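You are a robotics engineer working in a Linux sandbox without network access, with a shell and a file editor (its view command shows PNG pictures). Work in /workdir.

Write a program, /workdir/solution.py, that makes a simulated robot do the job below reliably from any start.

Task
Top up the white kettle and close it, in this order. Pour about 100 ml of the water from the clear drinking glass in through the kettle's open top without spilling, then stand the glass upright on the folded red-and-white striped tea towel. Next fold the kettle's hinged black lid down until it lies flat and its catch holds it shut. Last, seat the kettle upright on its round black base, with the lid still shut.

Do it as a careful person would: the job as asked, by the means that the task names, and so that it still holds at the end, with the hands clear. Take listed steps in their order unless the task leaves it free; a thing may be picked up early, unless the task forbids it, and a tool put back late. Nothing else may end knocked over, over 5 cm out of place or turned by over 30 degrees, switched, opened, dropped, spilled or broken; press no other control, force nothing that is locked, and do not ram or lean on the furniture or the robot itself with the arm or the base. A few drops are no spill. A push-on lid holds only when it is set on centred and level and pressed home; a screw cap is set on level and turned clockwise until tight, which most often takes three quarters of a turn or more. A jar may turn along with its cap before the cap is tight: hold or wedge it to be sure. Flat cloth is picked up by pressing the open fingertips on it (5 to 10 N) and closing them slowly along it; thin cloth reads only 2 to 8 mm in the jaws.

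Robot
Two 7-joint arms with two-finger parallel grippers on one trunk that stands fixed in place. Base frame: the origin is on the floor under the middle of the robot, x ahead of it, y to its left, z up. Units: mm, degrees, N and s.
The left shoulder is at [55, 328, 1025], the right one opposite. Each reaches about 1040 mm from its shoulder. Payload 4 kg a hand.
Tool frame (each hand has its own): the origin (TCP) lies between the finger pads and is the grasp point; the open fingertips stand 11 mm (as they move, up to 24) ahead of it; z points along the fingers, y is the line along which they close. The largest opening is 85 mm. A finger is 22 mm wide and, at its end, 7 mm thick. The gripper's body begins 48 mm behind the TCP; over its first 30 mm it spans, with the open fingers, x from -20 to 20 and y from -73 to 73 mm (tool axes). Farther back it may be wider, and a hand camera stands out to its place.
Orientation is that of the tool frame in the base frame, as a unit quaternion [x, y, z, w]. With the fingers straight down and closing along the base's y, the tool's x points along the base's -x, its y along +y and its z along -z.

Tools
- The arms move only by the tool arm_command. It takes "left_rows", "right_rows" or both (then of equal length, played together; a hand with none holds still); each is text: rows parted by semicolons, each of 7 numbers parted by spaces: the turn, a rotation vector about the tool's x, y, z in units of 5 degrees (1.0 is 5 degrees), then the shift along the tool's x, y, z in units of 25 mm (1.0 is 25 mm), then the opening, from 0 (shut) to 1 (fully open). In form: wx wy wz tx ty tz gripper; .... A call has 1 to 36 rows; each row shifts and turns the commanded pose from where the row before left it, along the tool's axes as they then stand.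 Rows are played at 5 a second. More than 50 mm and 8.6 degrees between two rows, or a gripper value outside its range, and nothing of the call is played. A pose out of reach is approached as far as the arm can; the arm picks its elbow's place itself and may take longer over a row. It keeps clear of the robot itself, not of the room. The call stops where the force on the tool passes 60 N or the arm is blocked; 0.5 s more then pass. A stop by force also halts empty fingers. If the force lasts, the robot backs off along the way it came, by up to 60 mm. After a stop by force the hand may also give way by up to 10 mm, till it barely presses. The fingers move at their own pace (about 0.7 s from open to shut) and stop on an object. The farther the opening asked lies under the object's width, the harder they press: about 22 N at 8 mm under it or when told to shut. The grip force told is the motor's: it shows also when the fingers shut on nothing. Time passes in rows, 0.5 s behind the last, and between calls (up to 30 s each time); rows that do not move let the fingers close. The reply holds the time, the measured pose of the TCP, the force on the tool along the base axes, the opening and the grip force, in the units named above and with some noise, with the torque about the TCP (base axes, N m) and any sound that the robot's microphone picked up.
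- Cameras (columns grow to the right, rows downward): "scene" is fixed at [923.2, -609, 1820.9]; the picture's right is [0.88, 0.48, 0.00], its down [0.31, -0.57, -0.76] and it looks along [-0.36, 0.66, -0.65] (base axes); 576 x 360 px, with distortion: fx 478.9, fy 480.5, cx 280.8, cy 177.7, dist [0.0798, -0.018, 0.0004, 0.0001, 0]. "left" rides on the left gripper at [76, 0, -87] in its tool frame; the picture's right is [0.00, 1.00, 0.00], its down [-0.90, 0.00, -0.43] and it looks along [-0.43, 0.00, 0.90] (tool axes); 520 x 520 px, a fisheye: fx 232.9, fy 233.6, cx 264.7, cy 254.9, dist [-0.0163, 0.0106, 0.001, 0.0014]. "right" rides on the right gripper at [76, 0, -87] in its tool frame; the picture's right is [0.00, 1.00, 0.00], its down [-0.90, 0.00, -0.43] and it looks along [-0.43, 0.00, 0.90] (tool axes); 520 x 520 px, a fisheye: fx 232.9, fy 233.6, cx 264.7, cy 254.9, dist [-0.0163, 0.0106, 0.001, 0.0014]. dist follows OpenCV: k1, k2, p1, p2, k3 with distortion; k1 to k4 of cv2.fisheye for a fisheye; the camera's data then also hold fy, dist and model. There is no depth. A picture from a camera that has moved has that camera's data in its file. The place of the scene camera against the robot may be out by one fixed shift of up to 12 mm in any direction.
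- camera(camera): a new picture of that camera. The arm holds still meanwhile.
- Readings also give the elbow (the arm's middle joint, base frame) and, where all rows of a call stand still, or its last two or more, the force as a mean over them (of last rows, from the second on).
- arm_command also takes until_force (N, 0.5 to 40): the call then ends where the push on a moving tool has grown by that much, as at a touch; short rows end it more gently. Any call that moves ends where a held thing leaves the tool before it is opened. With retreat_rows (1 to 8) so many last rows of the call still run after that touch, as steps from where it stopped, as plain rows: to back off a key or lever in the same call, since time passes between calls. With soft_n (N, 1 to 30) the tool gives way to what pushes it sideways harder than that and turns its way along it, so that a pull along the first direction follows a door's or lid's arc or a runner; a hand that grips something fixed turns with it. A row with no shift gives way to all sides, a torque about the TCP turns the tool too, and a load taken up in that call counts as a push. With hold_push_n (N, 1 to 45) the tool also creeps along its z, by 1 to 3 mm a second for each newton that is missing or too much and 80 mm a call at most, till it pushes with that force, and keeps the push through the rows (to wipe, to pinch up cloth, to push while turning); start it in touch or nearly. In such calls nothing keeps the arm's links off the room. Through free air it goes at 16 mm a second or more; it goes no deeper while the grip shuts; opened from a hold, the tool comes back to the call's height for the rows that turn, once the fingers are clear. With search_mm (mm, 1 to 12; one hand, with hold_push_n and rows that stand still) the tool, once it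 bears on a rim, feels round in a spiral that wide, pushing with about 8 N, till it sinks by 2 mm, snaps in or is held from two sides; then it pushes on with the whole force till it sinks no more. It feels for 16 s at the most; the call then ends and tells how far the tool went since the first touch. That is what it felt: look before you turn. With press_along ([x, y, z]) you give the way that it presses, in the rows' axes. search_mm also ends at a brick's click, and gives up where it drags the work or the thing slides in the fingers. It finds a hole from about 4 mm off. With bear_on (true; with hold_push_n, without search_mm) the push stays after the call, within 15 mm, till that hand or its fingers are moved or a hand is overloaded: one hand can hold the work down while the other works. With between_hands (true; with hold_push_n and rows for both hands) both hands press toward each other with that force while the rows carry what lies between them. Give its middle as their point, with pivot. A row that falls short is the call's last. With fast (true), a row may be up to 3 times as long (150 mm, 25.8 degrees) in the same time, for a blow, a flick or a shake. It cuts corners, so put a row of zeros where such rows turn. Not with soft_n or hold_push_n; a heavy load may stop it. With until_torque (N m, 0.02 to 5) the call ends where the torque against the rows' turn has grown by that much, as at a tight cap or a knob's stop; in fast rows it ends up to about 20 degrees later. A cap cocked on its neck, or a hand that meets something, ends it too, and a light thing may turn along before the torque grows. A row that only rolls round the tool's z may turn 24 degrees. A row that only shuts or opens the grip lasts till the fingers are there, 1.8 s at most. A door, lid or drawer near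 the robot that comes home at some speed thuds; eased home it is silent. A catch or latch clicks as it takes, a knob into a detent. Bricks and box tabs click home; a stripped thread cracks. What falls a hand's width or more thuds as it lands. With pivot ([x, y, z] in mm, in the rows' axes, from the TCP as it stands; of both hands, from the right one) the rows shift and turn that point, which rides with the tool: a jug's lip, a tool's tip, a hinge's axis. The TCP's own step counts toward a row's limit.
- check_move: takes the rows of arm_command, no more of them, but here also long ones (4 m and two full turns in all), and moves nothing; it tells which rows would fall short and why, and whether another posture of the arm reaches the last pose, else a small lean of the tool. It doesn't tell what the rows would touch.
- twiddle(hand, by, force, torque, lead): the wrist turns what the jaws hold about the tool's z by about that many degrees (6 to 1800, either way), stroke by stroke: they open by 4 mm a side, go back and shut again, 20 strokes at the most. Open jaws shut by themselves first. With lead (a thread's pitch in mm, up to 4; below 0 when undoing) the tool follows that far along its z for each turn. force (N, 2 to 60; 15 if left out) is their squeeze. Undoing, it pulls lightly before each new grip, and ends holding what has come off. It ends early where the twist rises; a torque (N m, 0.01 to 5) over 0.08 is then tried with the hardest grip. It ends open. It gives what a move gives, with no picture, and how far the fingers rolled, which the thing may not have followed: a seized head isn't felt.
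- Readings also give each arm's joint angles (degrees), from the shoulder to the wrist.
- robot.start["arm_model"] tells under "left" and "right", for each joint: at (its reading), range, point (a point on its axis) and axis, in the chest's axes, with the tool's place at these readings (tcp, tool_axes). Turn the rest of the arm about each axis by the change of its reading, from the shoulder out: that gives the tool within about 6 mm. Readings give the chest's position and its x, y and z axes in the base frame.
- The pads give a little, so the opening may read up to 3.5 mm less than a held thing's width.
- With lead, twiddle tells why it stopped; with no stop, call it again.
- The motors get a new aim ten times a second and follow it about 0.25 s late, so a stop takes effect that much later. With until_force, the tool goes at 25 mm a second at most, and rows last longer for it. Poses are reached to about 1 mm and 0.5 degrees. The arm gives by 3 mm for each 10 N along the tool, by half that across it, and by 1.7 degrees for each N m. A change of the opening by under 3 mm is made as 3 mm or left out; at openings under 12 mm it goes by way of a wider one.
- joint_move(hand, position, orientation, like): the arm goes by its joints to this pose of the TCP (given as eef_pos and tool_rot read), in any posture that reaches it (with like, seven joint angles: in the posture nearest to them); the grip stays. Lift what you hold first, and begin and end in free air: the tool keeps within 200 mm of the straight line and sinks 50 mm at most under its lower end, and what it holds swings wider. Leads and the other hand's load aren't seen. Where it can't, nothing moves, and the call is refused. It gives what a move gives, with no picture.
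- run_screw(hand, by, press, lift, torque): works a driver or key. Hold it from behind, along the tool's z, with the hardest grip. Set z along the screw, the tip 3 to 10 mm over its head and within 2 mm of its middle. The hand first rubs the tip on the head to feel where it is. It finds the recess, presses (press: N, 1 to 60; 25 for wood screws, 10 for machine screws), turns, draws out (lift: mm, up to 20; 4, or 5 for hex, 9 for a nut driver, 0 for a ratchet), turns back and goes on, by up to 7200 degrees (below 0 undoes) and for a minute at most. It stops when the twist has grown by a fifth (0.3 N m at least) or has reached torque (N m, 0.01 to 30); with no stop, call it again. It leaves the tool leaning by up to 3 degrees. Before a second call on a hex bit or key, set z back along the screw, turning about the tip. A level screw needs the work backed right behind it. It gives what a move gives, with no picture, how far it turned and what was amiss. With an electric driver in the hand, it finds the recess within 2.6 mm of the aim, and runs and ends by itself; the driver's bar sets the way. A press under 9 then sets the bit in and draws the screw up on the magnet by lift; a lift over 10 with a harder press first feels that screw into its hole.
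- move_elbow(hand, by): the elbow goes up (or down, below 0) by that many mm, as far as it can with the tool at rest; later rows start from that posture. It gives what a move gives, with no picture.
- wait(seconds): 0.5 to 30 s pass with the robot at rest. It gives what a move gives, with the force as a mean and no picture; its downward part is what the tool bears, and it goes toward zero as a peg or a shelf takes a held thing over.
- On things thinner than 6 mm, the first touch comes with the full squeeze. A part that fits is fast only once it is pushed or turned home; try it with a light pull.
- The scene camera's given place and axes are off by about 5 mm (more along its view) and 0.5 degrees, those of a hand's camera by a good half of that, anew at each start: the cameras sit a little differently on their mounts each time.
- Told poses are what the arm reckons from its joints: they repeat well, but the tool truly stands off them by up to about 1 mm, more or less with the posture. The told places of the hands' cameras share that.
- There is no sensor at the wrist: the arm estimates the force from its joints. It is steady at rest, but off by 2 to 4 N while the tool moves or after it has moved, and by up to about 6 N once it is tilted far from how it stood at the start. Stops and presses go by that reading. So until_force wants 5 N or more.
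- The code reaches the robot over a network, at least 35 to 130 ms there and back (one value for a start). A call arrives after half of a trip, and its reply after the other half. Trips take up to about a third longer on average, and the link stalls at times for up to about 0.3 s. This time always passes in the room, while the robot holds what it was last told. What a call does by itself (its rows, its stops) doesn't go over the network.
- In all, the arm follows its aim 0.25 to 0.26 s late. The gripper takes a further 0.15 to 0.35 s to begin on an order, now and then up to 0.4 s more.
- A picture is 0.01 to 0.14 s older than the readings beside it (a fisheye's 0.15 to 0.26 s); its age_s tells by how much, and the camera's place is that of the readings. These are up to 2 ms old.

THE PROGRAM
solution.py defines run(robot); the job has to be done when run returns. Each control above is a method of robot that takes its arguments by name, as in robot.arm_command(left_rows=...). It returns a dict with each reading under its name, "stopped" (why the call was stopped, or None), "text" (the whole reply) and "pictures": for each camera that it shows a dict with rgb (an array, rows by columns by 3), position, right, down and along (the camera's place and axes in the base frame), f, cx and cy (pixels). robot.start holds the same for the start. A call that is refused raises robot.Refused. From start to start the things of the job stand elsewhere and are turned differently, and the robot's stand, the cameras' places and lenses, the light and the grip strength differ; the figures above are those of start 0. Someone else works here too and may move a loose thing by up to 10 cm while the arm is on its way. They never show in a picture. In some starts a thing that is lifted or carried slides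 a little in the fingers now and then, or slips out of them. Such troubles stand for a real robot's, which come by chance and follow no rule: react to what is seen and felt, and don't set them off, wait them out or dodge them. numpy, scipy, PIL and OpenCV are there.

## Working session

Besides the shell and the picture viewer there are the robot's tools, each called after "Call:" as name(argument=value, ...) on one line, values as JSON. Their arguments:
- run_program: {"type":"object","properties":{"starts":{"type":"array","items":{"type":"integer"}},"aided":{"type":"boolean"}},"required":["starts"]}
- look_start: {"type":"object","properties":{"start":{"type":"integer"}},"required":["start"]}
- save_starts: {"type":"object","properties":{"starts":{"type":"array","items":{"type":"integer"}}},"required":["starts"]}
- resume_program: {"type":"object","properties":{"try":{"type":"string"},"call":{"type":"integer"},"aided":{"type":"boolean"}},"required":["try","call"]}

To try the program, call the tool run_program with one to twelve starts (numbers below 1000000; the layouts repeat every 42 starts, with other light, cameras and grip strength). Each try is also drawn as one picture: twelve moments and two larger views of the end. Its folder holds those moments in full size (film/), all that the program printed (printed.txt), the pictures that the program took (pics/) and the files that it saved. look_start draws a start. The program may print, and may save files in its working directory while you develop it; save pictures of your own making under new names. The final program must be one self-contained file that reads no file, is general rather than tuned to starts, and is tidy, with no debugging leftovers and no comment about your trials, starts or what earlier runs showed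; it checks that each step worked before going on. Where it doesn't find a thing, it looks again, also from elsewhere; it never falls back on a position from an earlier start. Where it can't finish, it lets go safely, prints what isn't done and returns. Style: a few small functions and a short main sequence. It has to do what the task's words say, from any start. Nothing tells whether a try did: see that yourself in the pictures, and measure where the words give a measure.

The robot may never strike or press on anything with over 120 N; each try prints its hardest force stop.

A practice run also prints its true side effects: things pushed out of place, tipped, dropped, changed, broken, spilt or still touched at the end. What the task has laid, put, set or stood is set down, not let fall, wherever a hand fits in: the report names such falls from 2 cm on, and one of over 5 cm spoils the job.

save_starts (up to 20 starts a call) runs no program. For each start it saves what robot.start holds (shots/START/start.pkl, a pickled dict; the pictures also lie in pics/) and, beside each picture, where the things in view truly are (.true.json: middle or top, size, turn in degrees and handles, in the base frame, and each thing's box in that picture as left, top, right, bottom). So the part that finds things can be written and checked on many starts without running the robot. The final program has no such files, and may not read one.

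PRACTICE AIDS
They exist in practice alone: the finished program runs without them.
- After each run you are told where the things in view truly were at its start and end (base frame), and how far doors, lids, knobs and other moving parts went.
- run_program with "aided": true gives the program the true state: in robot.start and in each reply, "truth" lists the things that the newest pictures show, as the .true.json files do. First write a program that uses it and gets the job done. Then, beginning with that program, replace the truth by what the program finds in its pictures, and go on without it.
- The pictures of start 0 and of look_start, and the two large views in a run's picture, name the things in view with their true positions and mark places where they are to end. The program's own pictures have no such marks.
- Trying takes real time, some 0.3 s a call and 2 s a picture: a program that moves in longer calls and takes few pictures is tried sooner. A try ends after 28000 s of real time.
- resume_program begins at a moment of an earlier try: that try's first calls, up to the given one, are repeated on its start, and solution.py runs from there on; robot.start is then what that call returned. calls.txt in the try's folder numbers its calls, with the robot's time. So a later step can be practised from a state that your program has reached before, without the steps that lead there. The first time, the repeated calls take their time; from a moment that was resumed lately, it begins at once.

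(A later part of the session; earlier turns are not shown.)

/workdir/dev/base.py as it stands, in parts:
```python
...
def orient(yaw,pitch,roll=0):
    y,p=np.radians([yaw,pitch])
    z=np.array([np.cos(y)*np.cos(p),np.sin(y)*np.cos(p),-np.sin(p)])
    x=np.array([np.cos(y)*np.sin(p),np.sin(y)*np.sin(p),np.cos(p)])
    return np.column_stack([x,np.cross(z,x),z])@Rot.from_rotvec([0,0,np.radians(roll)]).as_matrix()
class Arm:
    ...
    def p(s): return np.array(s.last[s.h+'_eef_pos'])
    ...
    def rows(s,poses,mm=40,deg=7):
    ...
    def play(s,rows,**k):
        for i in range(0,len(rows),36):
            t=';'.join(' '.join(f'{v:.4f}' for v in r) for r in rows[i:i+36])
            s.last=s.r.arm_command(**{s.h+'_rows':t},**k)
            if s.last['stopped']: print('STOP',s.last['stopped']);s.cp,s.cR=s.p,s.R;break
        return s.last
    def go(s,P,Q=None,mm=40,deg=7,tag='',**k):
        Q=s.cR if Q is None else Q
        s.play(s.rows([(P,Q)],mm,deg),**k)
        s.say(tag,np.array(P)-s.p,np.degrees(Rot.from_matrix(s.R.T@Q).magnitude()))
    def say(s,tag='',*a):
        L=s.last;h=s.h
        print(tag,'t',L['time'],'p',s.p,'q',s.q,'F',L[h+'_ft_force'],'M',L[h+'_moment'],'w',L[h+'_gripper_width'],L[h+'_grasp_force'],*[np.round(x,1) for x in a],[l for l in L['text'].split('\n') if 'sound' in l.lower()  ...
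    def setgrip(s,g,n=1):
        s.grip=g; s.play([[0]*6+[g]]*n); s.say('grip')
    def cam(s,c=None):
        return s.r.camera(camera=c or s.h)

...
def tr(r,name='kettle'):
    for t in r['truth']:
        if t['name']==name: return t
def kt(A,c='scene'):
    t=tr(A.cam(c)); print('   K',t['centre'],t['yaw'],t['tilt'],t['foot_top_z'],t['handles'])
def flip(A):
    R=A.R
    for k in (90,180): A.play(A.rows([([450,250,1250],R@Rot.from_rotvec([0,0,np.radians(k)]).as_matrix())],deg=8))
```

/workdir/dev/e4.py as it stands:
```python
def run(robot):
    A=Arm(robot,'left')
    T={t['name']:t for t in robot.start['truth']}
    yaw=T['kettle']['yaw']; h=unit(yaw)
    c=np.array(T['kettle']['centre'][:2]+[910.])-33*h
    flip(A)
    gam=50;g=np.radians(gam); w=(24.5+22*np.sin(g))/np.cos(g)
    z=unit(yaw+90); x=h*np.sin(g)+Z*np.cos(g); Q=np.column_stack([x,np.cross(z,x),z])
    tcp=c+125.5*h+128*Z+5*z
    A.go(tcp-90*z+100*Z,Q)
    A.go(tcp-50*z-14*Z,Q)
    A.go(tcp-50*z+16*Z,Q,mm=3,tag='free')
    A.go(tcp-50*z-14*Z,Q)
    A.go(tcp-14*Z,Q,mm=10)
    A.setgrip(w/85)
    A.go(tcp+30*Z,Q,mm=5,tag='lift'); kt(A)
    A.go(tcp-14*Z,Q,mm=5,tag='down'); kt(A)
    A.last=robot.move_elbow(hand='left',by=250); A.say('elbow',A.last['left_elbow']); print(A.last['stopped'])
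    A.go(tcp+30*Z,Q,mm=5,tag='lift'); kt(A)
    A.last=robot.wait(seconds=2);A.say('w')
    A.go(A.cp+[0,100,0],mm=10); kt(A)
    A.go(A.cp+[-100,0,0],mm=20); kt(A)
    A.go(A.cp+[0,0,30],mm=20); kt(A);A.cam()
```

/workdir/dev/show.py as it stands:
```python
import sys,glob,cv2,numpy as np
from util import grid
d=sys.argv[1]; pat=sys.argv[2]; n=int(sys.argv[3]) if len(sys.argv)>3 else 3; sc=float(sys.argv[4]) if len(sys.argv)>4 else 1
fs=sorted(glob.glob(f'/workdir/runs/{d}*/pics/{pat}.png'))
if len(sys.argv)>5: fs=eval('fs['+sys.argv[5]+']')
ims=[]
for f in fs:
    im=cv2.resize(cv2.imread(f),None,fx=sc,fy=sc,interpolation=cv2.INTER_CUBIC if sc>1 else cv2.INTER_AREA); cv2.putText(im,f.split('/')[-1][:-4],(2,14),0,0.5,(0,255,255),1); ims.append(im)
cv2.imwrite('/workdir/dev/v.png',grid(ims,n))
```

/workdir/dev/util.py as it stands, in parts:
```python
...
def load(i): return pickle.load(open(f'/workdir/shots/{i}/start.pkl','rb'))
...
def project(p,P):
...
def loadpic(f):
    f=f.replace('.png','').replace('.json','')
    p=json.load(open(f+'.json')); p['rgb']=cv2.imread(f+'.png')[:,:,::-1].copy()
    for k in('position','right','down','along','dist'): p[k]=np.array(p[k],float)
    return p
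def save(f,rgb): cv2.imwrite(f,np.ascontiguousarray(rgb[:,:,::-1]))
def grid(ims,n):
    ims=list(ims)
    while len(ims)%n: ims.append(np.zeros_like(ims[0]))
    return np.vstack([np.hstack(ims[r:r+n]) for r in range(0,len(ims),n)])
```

Call:
run_program(starts=[33], aided=true)

```text
start 33: the program ran to its end; ended at 35 s after 23 calls; force stops 0; side effects: kettle is still touched; picture: runs/008_start33/film.png
truly, at the start (base frame, mm): drinking glass middle [669.0, -95.0, 956.0], turned -72.0 degrees; kettle middle [893.0, 59.0, 1008.0], turned -102.0 degrees; folded tea towel middle [615.0, 358.0, 918.0], turned -76.0 degrees; kettle lid middle [889.0, 38.0, 1166.0], turned to 81.8 degrees (shut 0.0, open 82.0); kettle base top [916.0, 377.0, 927.0], turned 180.0 degrees
truly, at the end (base frame, mm): drinking glass middle [669.0, -95.0, 956.0], turned -72.0 degrees; kettle middle [799.0, 156.0, 1034.0], turned -105.0 degrees; folded tea towel middle [615.0, 358.0, 918.0], turned -76.0 degrees; kettle lid middle [797.0, 136.0, 1193.0], turned to 81.8 degrees (shut 0.0, open 82.0); kettle base top [916.0, 377.0, 927.0], turned 180.0 degrees; kettle switch middle [698.0, 156.0, 960.0], turned to 0.0 degrees (shut 0.0, open 14.0); top kitchen unit drawer middle [775.0, 199.0, 787.0], slid to 0.0 (shut 0.0, open 475.0); washing-up liquid cap middle [1058.0, -69.0, 1091.0], turned -90.0 degrees; bottle of washing-up liquid middle [1058.0, -69.0, 1002.0], turned -90.0 degrees; empty condensed milk tin middle [1080.0, 30.0, 951.0], turned -180.0 degrees; kettle base cord middle [1071.0, 232.0, 949.0]; kettle base plug middle [1138.0, 140.0, 1080.0], turned -90.0 degrees; kettle base middle [916.0, 377.0, 921.0], turned -90.0 degrees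; second kitchen unit drawer middle [775.0, 199.0, 642.0], slid to 0.0 (shut 0.0, open 475.0); plug middle [1072.0, -243.0, 926.0], turned -90.0 degrees
truly, parts that move: kettle lid turns from 0 (shut) to 82 (open) degrees: 81.8 at the start, 81.8 to 82 on the way, 81.8 at the end; kettle switch turns from 0 (shut) to 14 (open) degrees: 0 at the start, 0 to 0 on the way, 0 at the end; top kitchen unit drawer slides from 0 (shut) to 475 (open) mm: 0 at the start, 0 to 0 on the way, 0 at the end; second kitchen unit drawer slides from 0 (shut) to 475 (open) mm: 0 at the start, 0 to 0 on the way, 0 at the end
-28.3] F [-1.3, 0.8, 5.2] M [0.38, 0.9, -0.26] w 85.1 0.0 [-0.1 -0.7  0.1] 0.2 []
 t 16.2 p [ 879.   -31.7 1023.6] q [-121.8  -84.8  -96.9   71.    -3.5  -24.3  -28.3] F [-2.3, 2.6, 5.9] M [0.41, 0.58, -0.23] w 85.1 0.0 [-0.3 -0.8  0.4] 0.2 []
grip t 17.6 p [ 878.4  -33.8 1021.9] q [-121.7  -84.3  -97.8   70.9   -3.6  -24.2  -29. ] F [-1.2, 0.5, 1.3] M [-0.17, 1.16, -0.51] w 60.0 17.2 []
STOP stopped in row 1 (left hand): the held thing left the tool; the commanded pose is now the measured one
lift t 18.5 p [ 878.9  -30.8 1025.5] q [-121.8  -84.5  -97.1   71.1   -3.8  -24.4  -28.7] F [-0.7, 1.0, 5.8] M [-0.31, 0.81, 0.0] w 64.2 13.3 [-0.2 -1.7 42.5] 1.0 []
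   K [894.0, 60.0, 1009.0] -101.0 1 [909.0, 1108.0] [[875.0, -32.0, 1022.0]]
STOP stopped in row 1 (left hand): the held thing left the tool; the commanded pose is now the measured one
down t 19.5 p [ 878.6  -33.  1023.1] q [-121.7  -84.7  -97.    71.1   -3.3  -24.6  -28.3] F [-0.9, 2.3, 4.4] M [0.48, 0.54, -0.24] w 74.1 0.1 [0.1 0.5 0.9] 0.1 []
   K [893.0, 59.0, 1008.0] -102.0 0 [910.0, 1106.0] [[874.0, -32.0, 1023.0]]
elbow t 24.1 p [ 878.4  -33.3 1023.5] q [-146.8  -60.2 -169.2   72.5  -23.4  -42.    56.6] F [-1.1, 2.0, 4.4] M [-0.47, 0.72, -0.23] w 63.8 13.8 [ 355.9  114.9 1233. ] []
None
STOP stopped in row 9 (left hand): the arm was blocked (hand on something outside); the commanded pose is now the measured one
lift t 26.9 p [ 879.6  -33.2 1024.2] q [-138.5  -61.8 -151.8   71.5  -24.   -34.4   42.2] F [-2.0, 1.7, -2.6] M [-0.62, 0.45, -0.04] w 63.1 11.2 [-0.9  0.7 43.8] 2.8 []
   K [897.0, 57.0, 1009.0] -103.0 1 [909.0, 1108.0] [[875.0, -34.0, 1023.0]]
w t 29.5 p [ 878.8  -32.9 1023.6] q [-138.3  -61.8 -151.6   71.7  -24.3  -34.4   42.5] F [-3.0, 0.7, 3.3] M [-0.58, 0.44, -0.06] w 63.1 10.8 []
 t 32.1 p [ 879.1   67.5 1024. ] q [-144.2  -58.  -148.3   82.7   -6.   -41.6   25.3] F [-1.8, -0.9, 0.7] M [-0.84, 0.97, -0.07] w 63.1 10.5 [ 0.5 -0.7  0.2] 0.9 []
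   K [902.0, 156.0, 1008.0] -107.0 0 [910.0, 1106.0] [[875.0, 67.0, 1023.0]]
 t 33.7 p [ 778.5   66.5 1023.7] q [-136.   -51.3 -146.7  103.1   -9.6  -53.2   27.3] F [-0.5, 0.6, -6.5] M [-0.64, 0.71, -0.1] w 63.1 9.9 [1.1 0.3 0.5] 1.0 []
   K [802.0, 155.0, 1008.0] -107.0 0 [910.0, 1106.0] [[774.0, 66.0, 1023.0]]
 t 34.7 p [ 779.2   65.7 1050.6] q [-135.8  -47.9 -146.6  102.5   -8.5  -49.6   27.7] F [-1.5, 1.9, -9.6] M [-1.26, 0.96, -0.26] w 63.1 9.8 [0.4 1.1 3.6] 1.5 []
   K [799.0, 155.0, 1033.0] -105.0 1 [932.0, 1135.0] [[775.0, 65.0, 1050.0]]
```

```bash
cd /workdir; cat $(ls -d runs/* | tail -1)/printed.txt | head -10 | cut -c1-220
```

```text
 t 9.8 p [ 791.4  -13.1 1137.9] q [-111.1  -67.9  -97.    88.7   11.9  -29.6  -28. ] F [-0.4, 1.5, 5.4] M [0.49, 0.56, -0.4] w 85.1 0.0 [-0.8 -0.7  0.1] 0.3 []
 t 11.2 p [ 830.6  -21.1 1024.7] q [-115.7  -84.   -96.5   82.9   -3.4  -30.2  -28.4] F [-0.3, 1.5, 5.1] M [0.42, 0.91, -0.21] w 85.1 0.0 [-0.8 -1.  -0.7] 0.2 []
free t 13.7 p [ 830.9  -21.3 1053.4] q [-115.8  -80.1  -97.1   82.6    0.7  -29.5  -28.4] F [-0.7, 0.7, 4.3] M [0.16, 0.58, -0.24] w 85.1 0.0 [-1.1 -0.8  0.6] 0.3 []
 t 14.6 p [ 829.9  -21.4 1023.9] q [-115.6  -84.   -96.6   83.    -3.4  -30.2  -28.3] F [-1.3, 0.8, 5.2] M [0.38, 0.9, -0.26] w 85.1 0.0 [-0.1 -0.7  0.1] 0.2 []
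 t 16.2 p [ 879.   -31.7 1023.6] q [-121.8  -84.8  -96.9   71.    -3.5  -24.3  -28.3] F [-2.3, 2.6, 5.9] M [0.41, 0.58, -0.23] w 85.1 0.0 [-0.3 -0.8  0.4] 0.2 []
grip t 17.6 p [ 878.4  -33.8 1021.9] q [-121.7  -84.3  -97.8   70.9   -3.6  -24.2  -29. ] F [-1.2, 0.5, 1.3] M [-0.17, 1.16, -0.51] w 60.0 17.2 []
STOP stopped in row 1 (left hand): the held thing left the tool; the commanded pose is now the measured one
lift t 18.5 p [ 878.9  -30.8 1025.5] q [-121.8  -84.5  -97.1   71.1   -3.8  -24.4  -28.7] F [-0.7, 1.0, 5.8] M [-0.31, 0.81, 0.0] w 64.2 13.3 [-0.2 -1.7 42.5] 1.0 []
   K [894.0, 60.0, 1009.0] -101.0 1 [909.0, 1108.0] [[875.0, -32.0, 1022.0]]
STOP stopped in row 1 (left hand): the held thing left the tool; the commanded pose is now the measured one
```

```bash
cd /workdir; tail -3 runs/008_start33/calls.txt; cat > dev/e5.py <<'E'
def run(robot):
    A=Arm(robot,'left'); A.grip=0.756
    A.cp=np.array([779.6,66.8,1054.]);
    print(robot.start.keys())
    if 'left_eef_pos' not in robot.start: return
    A.cp=A.p
    A.go([720,200,1075],mm=10); kt(A)
    for x in range(750,1000,25):
        A.go([x,200,1075],mm=10); A.go(A.cp+[0,0,5],mm=5,tag='   up'); A.cp=A.cp-[0,0,5]; A.play([[*(0,0,0),*(A.cR.T@np.array([0,0,-5.])/25),A.grip]])
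        if A.cp[2]-A.p[2]>15 or A.p[2]<1060: break
    kt(A)
E
cat dev/base.py dev/e5.py > solution.py
```

```text
21 34.7 s arm_command
22 34.8 s camera
23 34.8 s camera
```

Call:
resume_program(try="008_start33", call=21, aided=true)

```text
start 33: the program ran to its end; ended at 58 s after 24 calls; force stops 0; side effects: kettle is still touched; kettle does not stay where it was left; picture: runs/009_start33/film.png
truly, at the start (base frame, mm): drinking glass middle [669.0, -95.0, 956.0], turned -72.0 degrees; kettle middle [893.0, 59.0, 1008.0], turned -102.0 degrees; folded tea towel middle [615.0, 358.0, 918.0], turned -76.0 degrees; kettle lid middle [889.0, 38.0, 1166.0], turned to 81.8 degrees (shut 0.0, open 82.0); kettle base top [916.0, 377.0, 927.0], turned 180.0 degrees
truly, at the end (base frame, mm): drinking glass middle [669.0, -95.0, 956.0], turned -72.0 degrees; kettle middle [923.0, 286.0, 1032.0], turned -107.0 degrees; folded tea towel middle [615.0, 358.0, 918.0], turned -76.0 degrees; kettle lid middle [922.0, 264.0, 1191.0], turned to 81.9 degrees (shut 0.0, open 82.0); kettle switch middle [822.0, 292.0, 959.0], turned to 0.0 degrees (shut 0.0, open 14.0); kettle base cord middle [1071.0, 232.0, 949.0]; kettle base middle [916.0, 377.0, 921.0], turned -90.0 degrees; kettle base plug middle [1138.0, 140.0, 1080.0], turned -90.0 degrees; empty condensed milk tin middle [1080.0, 30.0, 951.0], turned -180.0 degrees; top kitchen unit drawer middle [775.0, 199.0, 787.0], slid to 0.0 (shut 0.0, open 475.0); washing-up liquid cap middle [1058.0, -69.0, 1091.0], turned -90.0 degrees; bottle of washing-up liquid middle [1058.0, -69.0, 1002.0], turned -90.0 degrees; second kitchen unit drawer middle [775.0, 199.0, 642.0],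 slid to 0.0 (shut 0.0, open 475.0)
truly, parts that move: kettle lid turns from 0 (shut) to 82 (open) degrees: 81.8 at the start, 81.8 to 82 on the way, 81.9 at the end; kettle switch turns from 0 (shut) to 14 (open) degrees: 0 at the start, 0 to 0 on the way, 0 at the end; top kitchen unit drawer slides from 0 (shut) to 475 (open) mm: 0 at the start, 0 to 0 on the way, 0 at the end; second kitchen unit drawer slides from 0 (shut) to 475 (open) mm: 0 at the start, 0 to 0 on the way, 0 at the end
3 -144.2  115.4   11.8  -60.6   19.5] F [-1.1, 1.1, -9.4] M [-1.26, 1.13, -0.05] w 63.1 10.4 [ 0.3  0.7 -5.9] 0.2 []
   up t 40.2 p [ 749.2  199.4 1086.2] q [-148.4  -38.6 -143.8  115.2   12.1  -59.8   19.3] F [-1.1, 2.0, -10.7] M [-1.3, 0.97, -0.47] w 63.1 10.4 [ 0.8  0.6 -6.2] 0.2 []
 t 42.1 p [ 774.9  200.  1081.2] q [-150.4  -41.  -144.9  110.6   12.4  -58.1   18.1] F [-1.0, 2.0, -10.5] M [-1.17, 0.87, -0.39] w 63.1 10.3 [ 0.1  0.  -6.2] 0.2 []
   up t 42.9 p [ 774.   200.  1085.9] q [-150.   -40.4 -144.6  110.6   12.7  -57.3   18.1] F [0.0, 0.4, -10.1] M [-1.13, 0.87, -0.09] w 63.1 10.8 [ 1.   0.  -5.9] 0.3 []
 t 44.8 p [ 799.1  199.8 1080.9] q [-149.3  -44.  -141.5  105.8   13.6  -55.9   13.6] F [-2.0, 1.6, -10.1] M [-1.35, 0.76, -0.22] w 63.1 10.6 [ 0.9  0.2 -5.9] 0.2 []
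   up t 45.5 p [ 799.5  199.9 1085.7] q [-149.1  -43.5 -141.2  105.6   13.8  -55.2   13.5] F [-1.7, 1.1, -9.5] M [-1.12, 0.89, -0.22] w 63.1 11.7 [ 0.5  0.1 -5.7] 0.2 []
 t 47.5 p [ 824.   200.5 1080.1] q [-151.   -45.8 -142.4  100.9   14.1  -53.3   12.4] F [-1.4, 1.6, -8.6] M [-1.1, 1.01, -0.31] w 63.1 11.4 [ 1.  -0.5 -5.1] 0.1 []
   up t 48.2 p [ 824.6  199.7 1085.8] q [-150.8  -45.3 -142.2  100.6   14.4  -52.5   12.2] F [-1.4, 1.2, -10.4] M [-1.3, 0.73, -0.18] w 63.1 11.4 [ 0.4  0.3 -5.8] 0.2 []
 t 50.1 p [ 849.1  200.3 1081.2] q [-152.1  -47.9 -142.2   95.7   14.9  -50.6   10.3] F [-1.2, 1.8, -10.4] M [-1.1, 0.82, -0.31] w 63.5 11.7 [ 0.9 -0.3 -6.2] 0.2 []
   up t 50.9 p [ 848.9  199.9 1085.8] q [-151.9  -47.5 -142.    95.5   15.3  -50.    10. ] F [-1.7, 0.8, -10.4] M [-1.17, 0.81, -0.1] w 63.5 11.6 [ 1.1  0.1 -5.8] 0.2 []
 t 52.8 p [ 874.   200.4 1080.8] q [-153.9  -49.9 -143.2   90.3   15.8  -47.7    8.9] F [-2.1, 0.9, -8.7] M [-1.13, 1.06, -0.14] w 63.5 11.5 [ 1.  -0.4 -5.8] 0.2 []
   up t 53.5 p [ 874.9  200.4 1085.9] q [-153.8  -49.4 -143.    90.    16.2  -47.     8.6] F [-2.3, 1.2, -9.8] M [-1.32, 0.92, -0.35] w 63.5 11.8 [ 0.1 -0.4 -5.9] 0.3 []
 t 55.4 p [ 898.8  200.  1079.8] q [-154.   -53.  -140.8   84.6   16.9  -45.3    4.5] F [-1.4, 0.8, -9.8] M [-1.22, 0.9, -0.12] w 63.5 11.7 [ 1.2  0.  -4.8] 0.3 []
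   up t 56.2 p [ 900.1  199.5 1069.8] q [-153.9  -53.6 -140.7   84.3   17.3  -44.6    4.2] F [-1.7, 0.1, -7.4] M [-1.18, 1.1, 0.23] w 63.5 11.8 [-0.1  0.5 10.2] 1.2 []
STOP stopped in row 1 (left hand): the arm was blocked (hand on something outside); the commanded pose is now the measured one
   K [923.0, 286.0, 1032.0] -107.0 2 [932.0, 1132.0] [[896.0, 196.0, 1048.0]]
```

```bash
cd /workdir; cat $(ls -d runs/* | tail -1)/printed.txt | head -12 | cut -c1-220
```

```text
dict_keys(['stopped', 'text', 'time', 'left_eef_pos', 'left_tool_rot', 'left_ft_force', 'left_moment', 'left_gripper_width', 'left_grasp_force', 'left_joint angles', 'left_elbow', 'right_eef_pos', 'right_tool_rot', 'righ
 t 38.3 p [ 719.   199.5 1081. ] q [-146.8  -37.3 -143.1  121.    10.9  -63.9   20.8] F [-0.6, 0.9, -9.4] M [-1.05, 0.85, -0.11] w 63.1 10.6 [ 1.   0.5 -6. ] 0.3 []
   K [738.0, 289.0, 1064.0] -105.0 1 [963.0, 1165.0] [[715.0, 198.0, 1080.0]]
 t 39.5 p [ 749.7  199.3 1080.9] q [-148.7  -39.3 -144.2  115.4   11.8  -60.6   19.5] F [-1.1, 1.1, -9.4] M [-1.26, 1.13, -0.05] w 63.1 10.4 [ 0.3  0.7 -5.9] 0.2 []
   up t 40.2 p [ 749.2  199.4 1086.2] q [-148.4  -38.6 -143.8  115.2   12.1  -59.8   19.3] F [-1.1, 2.0, -10.7] M [-1.3, 0.97, -0.47] w 63.1 10.4 [ 0.8  0.6 -6.2] 0.2 []
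 t 42.1 p [ 774.9  200.  1081.2] q [-150.4  -41.  -144.9  110.6   12.4  -58.1   18.1] F [-1.0, 2.0, -10.5] M [-1.17, 0.87, -0.39] w 63.1 10.3 [ 0.1  0.  -6.2] 0.2 []
   up t 42.9 p [ 774.   200.  1085.9] q [-150.   -40.4 -144.6  110.6   12.7  -57.3   18.1] F [0.0, 0.4, -10.1] M [-1.13, 0.87, -0.09] w 63.1 10.8 [ 1.   0.  -5.9] 0.3 []
 t 44.8 p [ 799.1  199.8 1080.9] q [-149.3  -44.  -141.5  105.8   13.6  -55.9   13.6] F [-2.0, 1.6, -10.1] M [-1.35, 0.76, -0.22] w 63.1 10.6 [ 0.9  0.2 -5.9] 0.2 []
   up t 45.5 p [ 799.5  199.9 1085.7] q [-149.1  -43.5 -141.2  105.6   13.8  -55.2   13.5] F [-1.7, 1.1, -9.5] M [-1.12, 0.89, -0.22] w 63.1 11.7 [ 0.5  0.1 -5.7] 0.2 []
 t 47.5 p [ 824.   200.5 1080.1] q [-151.   -45.8 -142.4  100.9   14.1  -53.3   12.4] F [-1.4, 1.6, -8.6] M [-1.1, 1.01, -0.31] w 63.1 11.4 [ 1.  -0.5 -5.1] 0.1 []
   up t 48.2 p [ 824.6  199.7 1085.8] q [-150.8  -45.3 -142.2  100.6   14.4  -52.5   12.2] F [-1.4, 1.2, -10.4] M [-1.3, 0.73, -0.18] w 63.1 11.4 [ 0.4  0.3 -5.8] 0.2 []
 t 50.1 p [ 849.1  200.3 1081.2] q [-152.1  -47.9 -142.2   95.7   14.9  -50.6   10.3] F [-1.2, 1.8, -10.4] M [-1.1, 0.82, -0.31] w 63.5 11.7 [ 0.9 -0.3 -6.2] 0.2 []
```

```bash
cd /workdir
cat > dev/kin.py <<'E'
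import numpy as np
from scipy.spatial.transform import Rotation as Rot
from util import load
S=load(0); M=S['arm_model']; CH=np.array(S['chest position'])
def rot(a,t):
    K=np.array([[0,-a[2],a[1]],[a[2],0,-a[0]],[-a[1],a[0],0]]); return np.eye(3)+np.sin(t)*K+(1-np.cos(t))*K@K
def fk(hand,q):
    m=M[hand]; R=np.eye(3); t=CH.copy(); P=[];Ax=[]
    for i in range(7):
        p=np.array(m['point'][i]); a=np.array(m['axis'][i]);a=a/np.linalg.norm(a)
        P.append(R@p+t); Ax.append(R@a)
        r=rot(a,np.radians(q[i]-m['at'][i])); t=t+R@(p-r@p); R=R@r
    return np.array(P),np.array(Ax),R@np.array(m['tcp'])+t,R@np.array(m['tool_axes']).T
def tau(hand,q,W=0,c=None):
    P,A,p,R=fk(hand,q)
    l=lambda a,b,f:a+(b-a)*f
    ms=[(1.164,l(P[1],P[3],100/420),1),(1.164,l(P[1],P[3],328/420),2),(0.93,l(P[3],P[5],75/314),3),(0.678,l(P[3],P[5],272/314),4),(0.678,l(P[5],p,45/310),5),(0.5,l(P[5],p,136/310),6),(1.05,l(P[5],p,220/310),6)]
    ms=[(9.81*a,b,k) for a,b,k in ms]+[(W,p if c is None else c,6)]
    return np.array([sum(A[j]@np.cross(x-P[j],[0,0,-w]) for w,x,k in ms if k>=j) for j in range(7)])/1000
if __name__=='__main__':
    np.set_printoptions(precision=1,suppress=True)
    for q,W,c in (([-154,-53,-140.8,84.6,16.9,-45.3,4.5],14,[928,305,0]),([-153.8,-49.4,-143,90,16.2,-47,8.6],14,[903,305,0]),([-122.1,-80.8,-99.9,70.7,1.4,-23.6,-29.2],7,[905,100,0]),([-138.5,-61.8,-151.8,71.5,-24,-34.4,42.2],7,[905,100,0])):
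        print(fk('left',q)[2],tau('left',q),tau('left',q,W,np.array(c,float)))
E
cd dev; python3 kin.py
```

```text
[ 898.4  200.  1079.8] [  0.  -24.9  -5.    8.9   1.5   2.4  -0. ] [  0.  -36.   -9.2  15.8   2.6   5.6  -1.5]
[ 874.1  200.8 1086.7] [  0.  -23.9  -4.6   8.9   1.5   2.5  -0. ] [  0.  -34.7  -8.4  15.9   2.5   5.9  -1.5]
[ 879.3  -33.1 1037.9] [  0.  -26.1 -10.8   2.7   1.3   0.7  -0. ] [  0.  -30.6 -15.    3.6   1.2   1.1  -0.9]
[ 879.6  -33.7 1024.8] [  0.  -27.5  -4.7   9.3   0.2   3.2  -0. ] [  0.  -33.   -7.2  12.5  -0.5   5.3  -1. ]
```

```bash
cd /workdir/dev; cat > t1.py <<'E'
from kin import *
from util import truth
Z=np.array([0,0,1.])
def unit(a): a=np.radians(a); return np.stack([np.cos(a),np.sin(a),0*a],-1)
def best(sh,c,W=15,pitch=0,verbose=False):
    out=[]
    for side in (-1,1):
      for phi in range(-120,121,5):
        z=unit(phi); h=unit(phi+90*side); z=z*np.cos(np.radians(pitch))-Z*np.sin(np.radians(pitch))
        tcp=c+125.5*h+np.array([0,0,1075.]); w=tcp-310*z
        d=w-sh; L=np.linalg.norm(d)
        if L>725 or L<250: continue
        n=d/L; a=(420**2+L*L-314**2)/(2*L); r=np.sqrt(420**2-a*a)
        up=Z-n*n[2]; up/=np.linalg.norm(up); lf=np.cross(up,n)
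        for sw in range(-110,111,5):
            e=sh+a*n+r*(np.cos(np.radians(sw))*up+np.sin(np.radians(sw))*lf)
            f=(w-e)/314
            if f@z<np.cos(np.radians(112)): continue
            l=lambda a,b,f:a+(b-a)*f
            ms=[(1.164,l(sh,e,100/420)),(1.164,l(sh,e,328/420)),(0.93,l(e,w,75/314)),(0.678,l(e,w,272/314)),(0.678,l(w,tcp,45/310)),(0.5,l(w,tcp,136/310)),(1.05,l(w,tcp,220/310)),(W/9.81,c+10*h)]
            Mo=sum(np.cross(x-sh,-Z*9.81*m) for m,x in ms)/1000
            u=(e-sh)/420; a2=np.cross(Z,u); a2/=np.linalg.norm(a2)
            out.append((abs(Mo@a2),abs(Mo@u),side,phi,sw,e.round(),w.round()))
    return out
if __name__=='__main__':
  sh=np.array([58,330,1025.])
  for b in ([932,318],[953,324],[1003,325],[926,457]):
    o=best(sh,np.array(b+[0.]))
    print(b)
    for side in(-1,1):
        for sg in (-1,0,1):
            oo=[x for x in o if x[2]==side and np.sign(x[4])==sg and abs(x[4])<=90]
            m=min(oo,key=lambda x:max(x[:2])); print('  ',np.round(m[:2],1),m[2:])
  o=best(sh,np.array([953,324,0.]))
  for side in (-1,1):
    print('side',side)
    for phi in range(-50,61,10):
        print(phi,[ (x[4],round(float(x[0]),1)) for x in o if x[2]==side and x[3]==phi and x[4] in(-90,-60,-30,0,30,60,90)])
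E
python3 t1.py
```

```text
[932, 318]
   [34.3 19.3] (-1, -10, -80, array([ 363.,   50., 1097.]), array([ 605.,  248., 1075.]))
   [38.1  3. ] (-1, -35, 0, array([ 380.,  367., 1292.]), array([ 606.,  393., 1075.]))
   [31.9 21.3] (-1, -40, 85, array([ 365.,  612., 1076.]), array([ 614.,  421., 1075.]))
   [31.9 21.3] (1, 40, -85, array([ 355.,   37., 1076.]), array([ 614.,  215., 1075.]))
   [38.1  3.3] (1, 35, 0, array([ 380.,  279., 1290.]), array([ 606.,  243., 1075.]))
   [34.3 19.9] (1, 5, 85, array([ 366.,  611., 1076.]), array([ 612.,  416., 1075.]))
[953, 324]
   [35.8 19. ] (-1, -10, -85, array([ 378.,   62., 1075.]), array([ 626.,  254., 1075.]))
   [39.2  3.2] (-1, -35, 0, array([ 390.,  370., 1279.]), array([ 627.,  399., 1075.]))
   [33.5 20.9] (-1, -40, 85, array([ 374.,  602., 1074.]), array([ 635.,  427., 1075.]))
   [33.5 20.9] (1, 40, -85, array([ 370.,   53., 1074.]), array([ 635.,  221., 1075.]))
   [39.2  3.3] (1, 35, 0, array([ 390.,  283., 1278.]), array([ 627.,  249., 1075.]))
   [35.8 19. ] (1, 10, 85, array([ 382.,  592., 1075.]), array([ 626.,  394., 1075.]))
[1003, 325]
   [39.5 17.3] (-1, -10, -85, array([ 405.,   97., 1072.]), array([ 676.,  255., 1075.]))
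   [41.9  3.3] (-1, -35, 0, array([ 414.,  370., 1244.]), array([ 677.,  400., 1075.]))
   [37.5 19.2] (-1, -35, 85, array([ 407.,  560., 1071.]), array([ 677.,  400., 1075.]))
   [37.5 19.2] (1, 35, -85, array([ 404.,   96., 1071.]), array([ 677.,  250., 1075.]))
   [41.9  3.4] (1, 35, 0, array([ 414.,  284., 1243.]), array([ 677.,  250., 1075.]))
   [39.5 17.3] (1, 10, 85, array([ 408.,  558., 1072.]), array([ 676.,  395., 1075.]))
[926, 457]
   [34.5 19.4] (-1, 0, -80, array([ 403.,  102., 1096.]), array([ 616.,  332., 1075.]))
   [38.3  2.9] (-1, -25, 0, array([ 372.,  415., 1291.]), array([ 592.,  474., 1075.]))
   [32.2 21.2] (-1, -30, 85, array([ 320.,  655., 1076.]), array([ 595.,  503., 1075.]))
   [32.2 21.3] (1, 50, -85, array([ 398.,   89., 1075.]), array([ 631.,  300., 1075.]))
   [38.3  3.4] (1, 45, 0, array([ 386.,  328., 1287.]), array([ 618.,  327., 1075.]))
   [34.5 19.7] (1, 15, 85, array([ 321.,  653., 1076.]), array([ 594.,  498., 1075.]))
side -1
-50 [(-90, 40.1), (-60, 40.1), (-30, 40.4), (0, 39.6), (30, 37.1), (60, 34.9), (90, 34.2)]
-40 [(-90, 38.6), (-60, 38.8), (-30, 39.6), (0, 39.3), (30, 36.6), (60, 34.2), (90, 33.6)]
-30 [(-90, 37.3), (-60, 37.6), (-30, 38.9), (0, 39.3), (30, 36.9), (60, 34.6), (90, 34.0)]
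-20 [(-90, 36.3), (-60, 36.6), (-30, 38.4), (0, 39.6), (30, 37.9), (60, 35.8), (90, 35.4)]
-10 [(-90, 35.8), (-60, 36.3), (-30, 38.4), (0, 40.1), (30, 39.3), (60, 37.7), (90, 37.3)]
0 [(-90, 36.2), (-60, 36.7), (-30, 38.9), (0, 40.9), (30, 40.8), (60, 39.8), (90, 39.6)]
10 [(-90, 37.6), (-60, 38.2), (-30, 40.1), (0, 42.0), (30, 42.5), (60, 42.0), (90, 41.9)]
20 [(-90, 40.3), (-60, 40.7), (-30, 42.0), (0, 43.3), (30, 44.0), (60, 44.1), (90, 44.1)]
30 []
40 []
50 []
60 []
side 1
-50 []
-40 []
-30 []
-20 [(-90, 44.0), (-60, 44.0), (-30, 43.9), (0, 43.2), (30, 41.8), (60, 40.5), (90, 40.0)]
-10 [(-90, 41.7), (-60, 41.9), (-30, 42.3), (0, 41.9), (30, 40.0), (60, 38.0), (90, 37.5)]
0 [(-90, 39.4), (-60, 39.6), (-30, 40.7), (0, 40.9), (30, 38.8), (60, 36.7), (90, 36.1)]
10 [(-90, 37.1), (-60, 37.5), (-30, 39.1), (0, 40.1), (30, 38.4), (60, 36.3), (90, 35.8)]
20 [(-90, 35.2), (-60, 35.7), (-30, 37.8), (0, 39.5), (30, 38.4), (60, 36.7), (90, 36.3)]
30 [(-90, 34.0), (-60, 34.5), (-30, 36.9), (0, 39.2), (30, 38.9), (60, 37.6), (90, 37.4)]
40 [(-90, 33.6), (-60, 34.2), (-30, 36.7), (0, 39.3), (30, 39.6), (60, 38.9), (90, 38.7)]
50 [(-90, 34.3), (-60, 35.0), (-30, 37.2), (0, 39.7), (30, 40.5), (60, 40.3), (90, 40.2)]
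60 [(-90, 36.4), (-60, 36.9), (-30, 38.6), (0, 40.5), (30, 41.5), (60, 41.6), (90, 41.7)]
```

```bash
cd /workdir
cd dev; cat > z3.py <<'E'
from util import *
d='../runs/004_start0/pics/'
ims=[]
c=np.array([615,-91,910.])
for f in ('018_left','020_left'):
    p=loadpic(d+f);u,v=project(p,c+[0,0,52]).astype(int);h=70;S=6
    im=p['rgb'][v-h:v+h,u-h:u+h]; im=cv2.resize(im,None,fx=S,fy=S,interpolation=cv2.INTER_CUBIC)
    im=np.clip((im.astype(float)-20)*1.6,0,255).astype(np.uint8)
    a=np.radians(np.arange(0,360,6))
    for r,z,col in ((39,92,(255,0,0)),(35,62,(0,255,0)),(31,10,(0,255,255)),(30,0,(255,255,0))):
        uv=project(p,c+np.stack([r*np.cos(a),r*np.sin(a),0*a+z],-1))
        for x,y in uv: cv2.circle(im,(int((x-u+h+.5)*S),int((y-v+h+.5)*S)),2,col,-1)
    ims.append(im)
save('v.png',grid(ims,2))
E
python3 z3.py
```

```text
(no output)
```

View /workdir/dev/v.png

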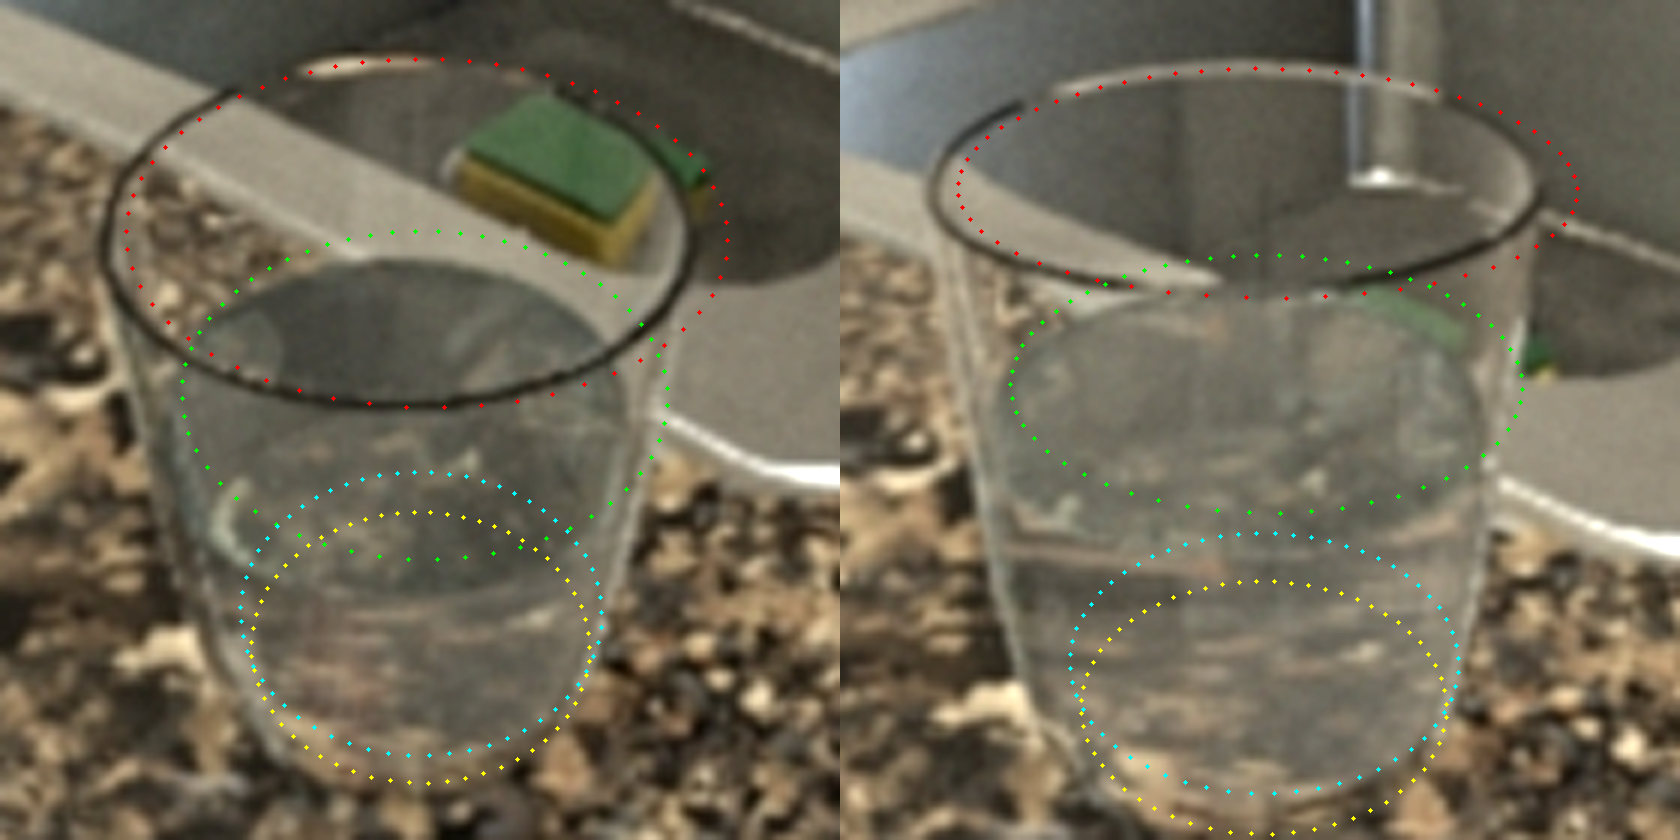

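```bash
cd /workdir; cat > dev/e6.py <<'E'
def run(robot):
    A=Arm(robot,'left')
    T={t['name']:t for t in robot.start['truth']}
    yaw=T['kettle']['yaw']; h=unit(yaw)
    c=np.array(T['kettle']['centre'][:2]+[910.])-33*h
    g=np.array(T['drinking glass']['centre'][:2]+[910.])
    flip(A)
    print(robot.check_move(left_rows='0 0 0 0 0 1 1;0 0 0 0 0 20 1;0 -9 0 0 0 0 1'))
    phi=-28; Q=orient(phi,15); z=Q[:,2]
    tcp=g+55*Z-2*z
    A.go(tcp-120*z+120*Z,orient(phi,30)); A.cam()
    A.go(tcp-90*z,Q); A.cam()
    A.go(tcp,Q,mm=15); A.cam()
    A.setgrip(0); A.cam()
    inh=Q.T@(g+92*Z-tcp)
    A.go(tcp+40*Z,mm=8); A.cam()
    A.go(tcp+250*Z,mm=20); A.cam()
    phi=yaw+90; d=h; Q0=orient(phi,15)
    def pose(th):
        Rt=Rot.from_rotvec(np.cross(Z,d)*np.radians(th)).as_matrix()
        lip=c-20*d+(196+np.interp(th,[0,35,60],[110,75,50]))*Z
        top=lip-Rt@d*39
        return top-Rt@Q0@inh,Rt@Q0
    A.go(*pose(0),mm=20); A.cam()
    A.play(A.rows([pose(t) for t in range(3,31,3)])); A.cam()
    for th in range(33,64,3):
        A.play(A.rows([pose(th)],deg=1.5)); A.last=robot.wait(seconds=1) if th%2==0 else A.last; A.say(str(th)); A.cam()
        if th in (48,57): A.cam('scene')
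    A.play(A.rows([pose(t) for t in range(60,-1,-4)])); A.say('back'); r=A.cam(); print(tr(r,'drinking glass'))
    w=np.array(T['folded tea towel']['centre'][:2]+[927.])
    Q=orient(5,15)
    A.go(w+300*Z-Q@inh,Q,mm=20); A.go(w+112*Z-Q@inh,Q,mm=20); A.cam()
    A.go(w+80*Z-Q@inh,Q,mm=3,until_force=6); A.last=robot.wait(seconds=1); A.say('set')
    A.setgrip(1); A.go(A.cp-90*Q[:,2],mm=15); r=A.cam(); print(tr(r,'drinking glass'))
E
cat dev/base.py dev/e6.py > solution.py
```

```text
(no output)
```

Call:
run_program(starts=[16], aided=true)

```text
start 16: the program ran to its end; ended at 71 s after 58 calls; force stops 0; side effects: spilled 12 ml or g; something was spilt; picture: runs/010_start16/film.png
truly, at the start (base frame, mm): drinking glass middle [595.0, 43.0, 956.0], turned -58.0 degrees; kettle middle [865.0, 145.0, 1008.0], turned -98.0 degrees; folded tea towel middle [611.0, 413.0, 918.0], turned 164.0 degrees; kettle lid middle [862.0, 123.0, 1166.0], turned to 81.8 degrees (shut 0.0, open 82.0); kettle base top [895.0, 386.0, 927.0], turned 81.0 degrees
truly, at the end (base frame, mm): drinking glass middle [602.0, 420.0, 973.0], turned -19.0 degrees; kettle middle [865.0, 143.0, 1008.0], turned -97.0 degrees; folded tea towel middle [611.0, 413.0, 918.0], turned 164.0 degrees; kettle lid middle [863.0, 122.0, 1166.0], turned to 81.8 degrees (shut 0.0, open 82.0); kettle base top [895.0, 386.0, 927.0], turned 81.0 degrees; top kitchen unit drawer middle [725.0, 249.0, 787.0], slid to 0.0 (shut 0.0, open 475.0); kettle base middle [895.0, 386.0, 921.0], turned 171.0 degrees; kettle switch middle [767.0, 131.0, 932.0], turned to 0.0 degrees (shut 0.0, open 14.0); kettle base cord middle [956.0, 227.0, 973.0]; second kitchen unit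 drawer middle [725.0, 249.0, 642.0], slid to 0.0 (shut 0.0, open 475.0)
truly, parts that move: kettle lid turns from 0 (shut) to 82 (open) degrees: 81.8 at the start, 81.8 to 82 on the way, 81.8 at the end; kettle switch turns from 0 (shut) to 14 (open) degrees: 0 at the start, 0 to 0 on the way, 0 at the end; top kitchen unit drawer slides from 0 (shut) to 475 (open) mm: 0 at the start, 0 to 0 on the way, 0 at the end; second kitchen unit drawer slides from 0 (shut) to 475 (open) mm: 0 at the start, 0 to 0 on the way, 0 at the end
5  -52.9] F [0.2, -1.7, -1.9] M [-0.13, 0.26, 0.53] w 77.5 24.2 []
48 t 41.8 p [ 881.6  247.6 1186.7] q [-140.7  -46.4 -117.9   75.7   64.4  -17.3  -50.9] F [0.4, -1.4, -1.6] M [-0.03, 0.22, 0.51] w 77.5 24.3 []
51 t 43.9 p [ 881.7  246.8 1185.9] q [-139.3  -48.1 -114.8   76.2   61.2  -18.5  -47.2] F [-0.6, -0.6, -0.9] M [-0.04, 0.24, 0.42] w 77.5 24.6 []
54 t 46.7 p [ 881.8  246.9 1185.4] q [-138.1  -49.7 -112.1   76.5   58.9  -19.   -44.3] F [0.1, 0.0, -1.4] M [-0.11, 0.21, 0.44] w 77.5 24.7 []
57 t 48.1 p [ 881.1  245.6 1184.8] q [-137.1  -51.1 -109.5   77.1   56.6  -20.3  -41.4] F [-1.0, -0.8, -1.1] M [-0.13, 0.26, 0.47] w 77.5 24.1 []
60 t 51.1 p [ 881.3  245.6 1184.9] q [-136.3  -52.5 -107.4   77.2   55.5  -20.6  -39.2] F [-1.8, -1.1, -0.6] M [-0.09, 0.29, 0.47] w 77.5 24.6 []
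63 t 52.5 p [ 880.8  244.  1187.6] q [-135.2  -53.9 -105.    77.5   53.6  -21.   -36.8] F [-0.2, -0.3, -0.9] M [-0.11, 0.28, 0.31] w 77.5 24.3 []
back t 56.5 p [ 879.7  233.2 1192. ] q [-154.9  -37.7 -139.4   72.2   86.2  -22.2 -102.9] F [-1.4, -0.8, -1.3] M [0.07, 0.11, 0.31] w 77.5 24.4 []
{'name': 'drinking glass', 'centre': [886.0, 234.0, 1159.0], 'size': [79.0, 79.0, 92.0], 'yaw': -40.0, 'tilt': 6, 'foot_top_z': [1108.0, 1209.0]}
 t 60.8 p [ 614.   409.3 1222.7] q [-132.5    3.  -119.7  115.4   50.6   -8.5  -43.6] F [0.5, -0.2, -1.6] M [0.02, 0.15, 0.35] w 77.5 24.1 [ -4.9   3.5 -32.2] 3.5 []
 t 63.5 p [ 604.6  415.9 1034.5] q [-154.4  -28.9 -122.8  137.4   32.   -59.7  -33.9] F [0.4, 0.0, -2.4] M [-0.02, -0.01, 0.36] w 77.5 24.9 [  4.5  -3.1 -32. ] 3.4 []
STOP stopped in row 11 (left hand): the force on the tool changed by as much as was asked; the commanded pose now lies on the row's line, as far along as the tool got
 t 66.6 p [ 603.4  416.4 1009. ] q [-157.1  -34.8 -124.1  139.3   29.7  -67.3  -33.9] F [-0.7, -0.9, 0.3] M [-0.01, 0.0, 0.42] w 77.5 24.1 [  5.7  -3.6 -38.5] 3.2 []
set t 68.2 p [ 603.5  416.4 1009. ] q [-157.1  -34.9 -124.1  139.3   29.7  -67.4  -33.9] F [-0.5, -0.8, 0.1] M [0.01, -0.03, 0.44] w 77.5 24.8 []
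grip t 69.5 p [ 603.8  416.3 1009.4] q [-156.7  -34.6 -123.9  139.1   29.9  -66.5  -33.8] F [0.7, -0.7, -0.4] M [0.01, -0.15, 0.52] w 85.1 0.0 []
 t 71.0 p [ 563.1  412.1 1020.4] q [-147.   -38.9 -104.3  145.    38.6  -75.4  -43.2] F [-2.4, 0.0, 1.3] M [-0.01, 0.01, 0.28] w 85.1 0.1 [-46.3  -3.3  11.9] 0.4 []
{'name': 'drinking glass', 'centre': [602.0, 420.0, 973.0], 'size': [79.0, 79.0, 92.0], 'yaw': -19.0, 'tilt': 0, 'foot_top_z': [927.0, 1019.0]}
```

```bash
cd /workdir; f=$(ls -d runs/* | tail -1)/printed.txt; head -1 $f | cut -c1-1200; cat $f | sed 's/q \[[^]]*\]//;s/p \[[^]]*\]//' | sed -n 2,18p | cut -c1-160; cd dev; python3 show.py 010 '*left' 5 0.62 '2:'
```

```text
{'stopped': None, 'text': 'every row is in reach', 'every row is in reach': '', 'truth': [{'name': 'drinking glass', 'centre': [595.0, 43.0, 956.0], 'size': [79.0, 79.0, 92.0], 'yaw': -58.0, 'tilt': 0, 'foot_top_z': [910.0, 1002.0]}, {'name': 'kettle', 'centre': [865.0, 145.0, 1008.0], 'size': [219.0, 156.0, 196.0], 'yaw': -98.0, 'tilt': 0, 'foot_top_z': [910.0, 1106.0], 'handles': [[851.0, 52.0, 1023.0]]}, {'name': 'folded tea towel', 'centre': [611.0, 413.0, 918.0], 'size': [158.0, 164.0, 17.0], 'yaw': 164.0, 'tilt': 0, 'foot_top_z': [909.0, 927.0]}, {'name': 'kettle lid', 'centre': [862.0, 123.0, 1166.0], 'handles': [[858.0, 103.0, 1186.0]], 'moves': 'turns', 'axis': [0.99, -0.14, 0.0], 'pivot': [860.0, 115.0, 1109.0], 'now': 81.8, 'shut_open': [0.0, 82.0]}, {'name': 'kettle base', 'top': [895.0, 386.0, 927.0], 'size': [20.0, 20.0], 'yaw': 81.0}], 'pictures': {}}
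 t 9.3   F [-1.6, -1.1, 0.9] M [0.08, -0.04, 0.27] w 85.1 0.1 [0.3 0.8 0.2] 0.1 []
 t 11.8   F [-0.6, 0.7, 2.4] M [0.07, 0.27, 0.13] w 85.1 0.1 [  6.2  -3.3 -29.6] 3.4 []
 t 13.8   F [-1.9, -0.5, 1.4] M [0.12, 0.08, 0.43] w 85.1 0.0 [  7.2  -3.7 -24.5] 3.4 []
grip t 15.7   F [-1.9, -0.1, 1.9] M [0.12, 0.16, 0.41] w 77.5 24.8 []
 t 17.5   F [-1.3, -0.3, -2.4] M [0.1, 0.04, 0.29] w 77.5 24.2 [  5.9  -2.4 -25. ] 3.3 []
 t 20.6   F [-0.2, 0.7, -1.5] M [0.03, 0.25, 0.1] w 77.5 24.7 [ -6.4   3.3 -23. ] 3.5 []
 t 25.1   F [0.3, -1.0, -1.5] M [0.17, 0.22, 0.4] w 77.5 24.5 [ -4.5   2.4 -12.4] 3.3 []
33 t 30.0   F [-0.5, 0.0, -3.9] M [-0.15, -0.2, 0.24] w 77.5 24.1 []
36 t 32.8   F [0.4, 0.6, -2.2] M [-0.12, 0.2, 0.15] w 77.5 24.5 []
39 t 34.0   F [0.6, -0.1, -1.9] M [-0.1, 0.27, 0.34] w 77.5 24.5 []
42 t 37.0   F [-0.7, 0.3, -1.1] M [-0.1, 0.28, 0.2] w 77.5 24.1 []
45 t 38.6   F [0.2, -1.7, -1.9] M [-0.13, 0.26, 0.53] w 77.5 24.2 []
48 t 41.8   F [0.4, -1.4, -1.6] M [-0.03, 0.22, 0.51] w 77.5 24.3 []
51 t 43.9   F [-0.6, -0.6, -0.9] M [-0.04, 0.24, 0.42] w 77.5 24.6 []
54 t 46.7   F [0.1, 0.0, -1.4] M [-0.11, 0.21, 0.44] w 77.5 24.7 []
57 t 48.1   F [-1.0, -0.8, -1.1] M [-0.13, 0.26, 0.47] w 77.5 24.1 []
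60 t 51.1   F [-1.8, -1.1, -0.6] M [-0.09, 0.29, 0.47] w 77.5 24.6 []
```

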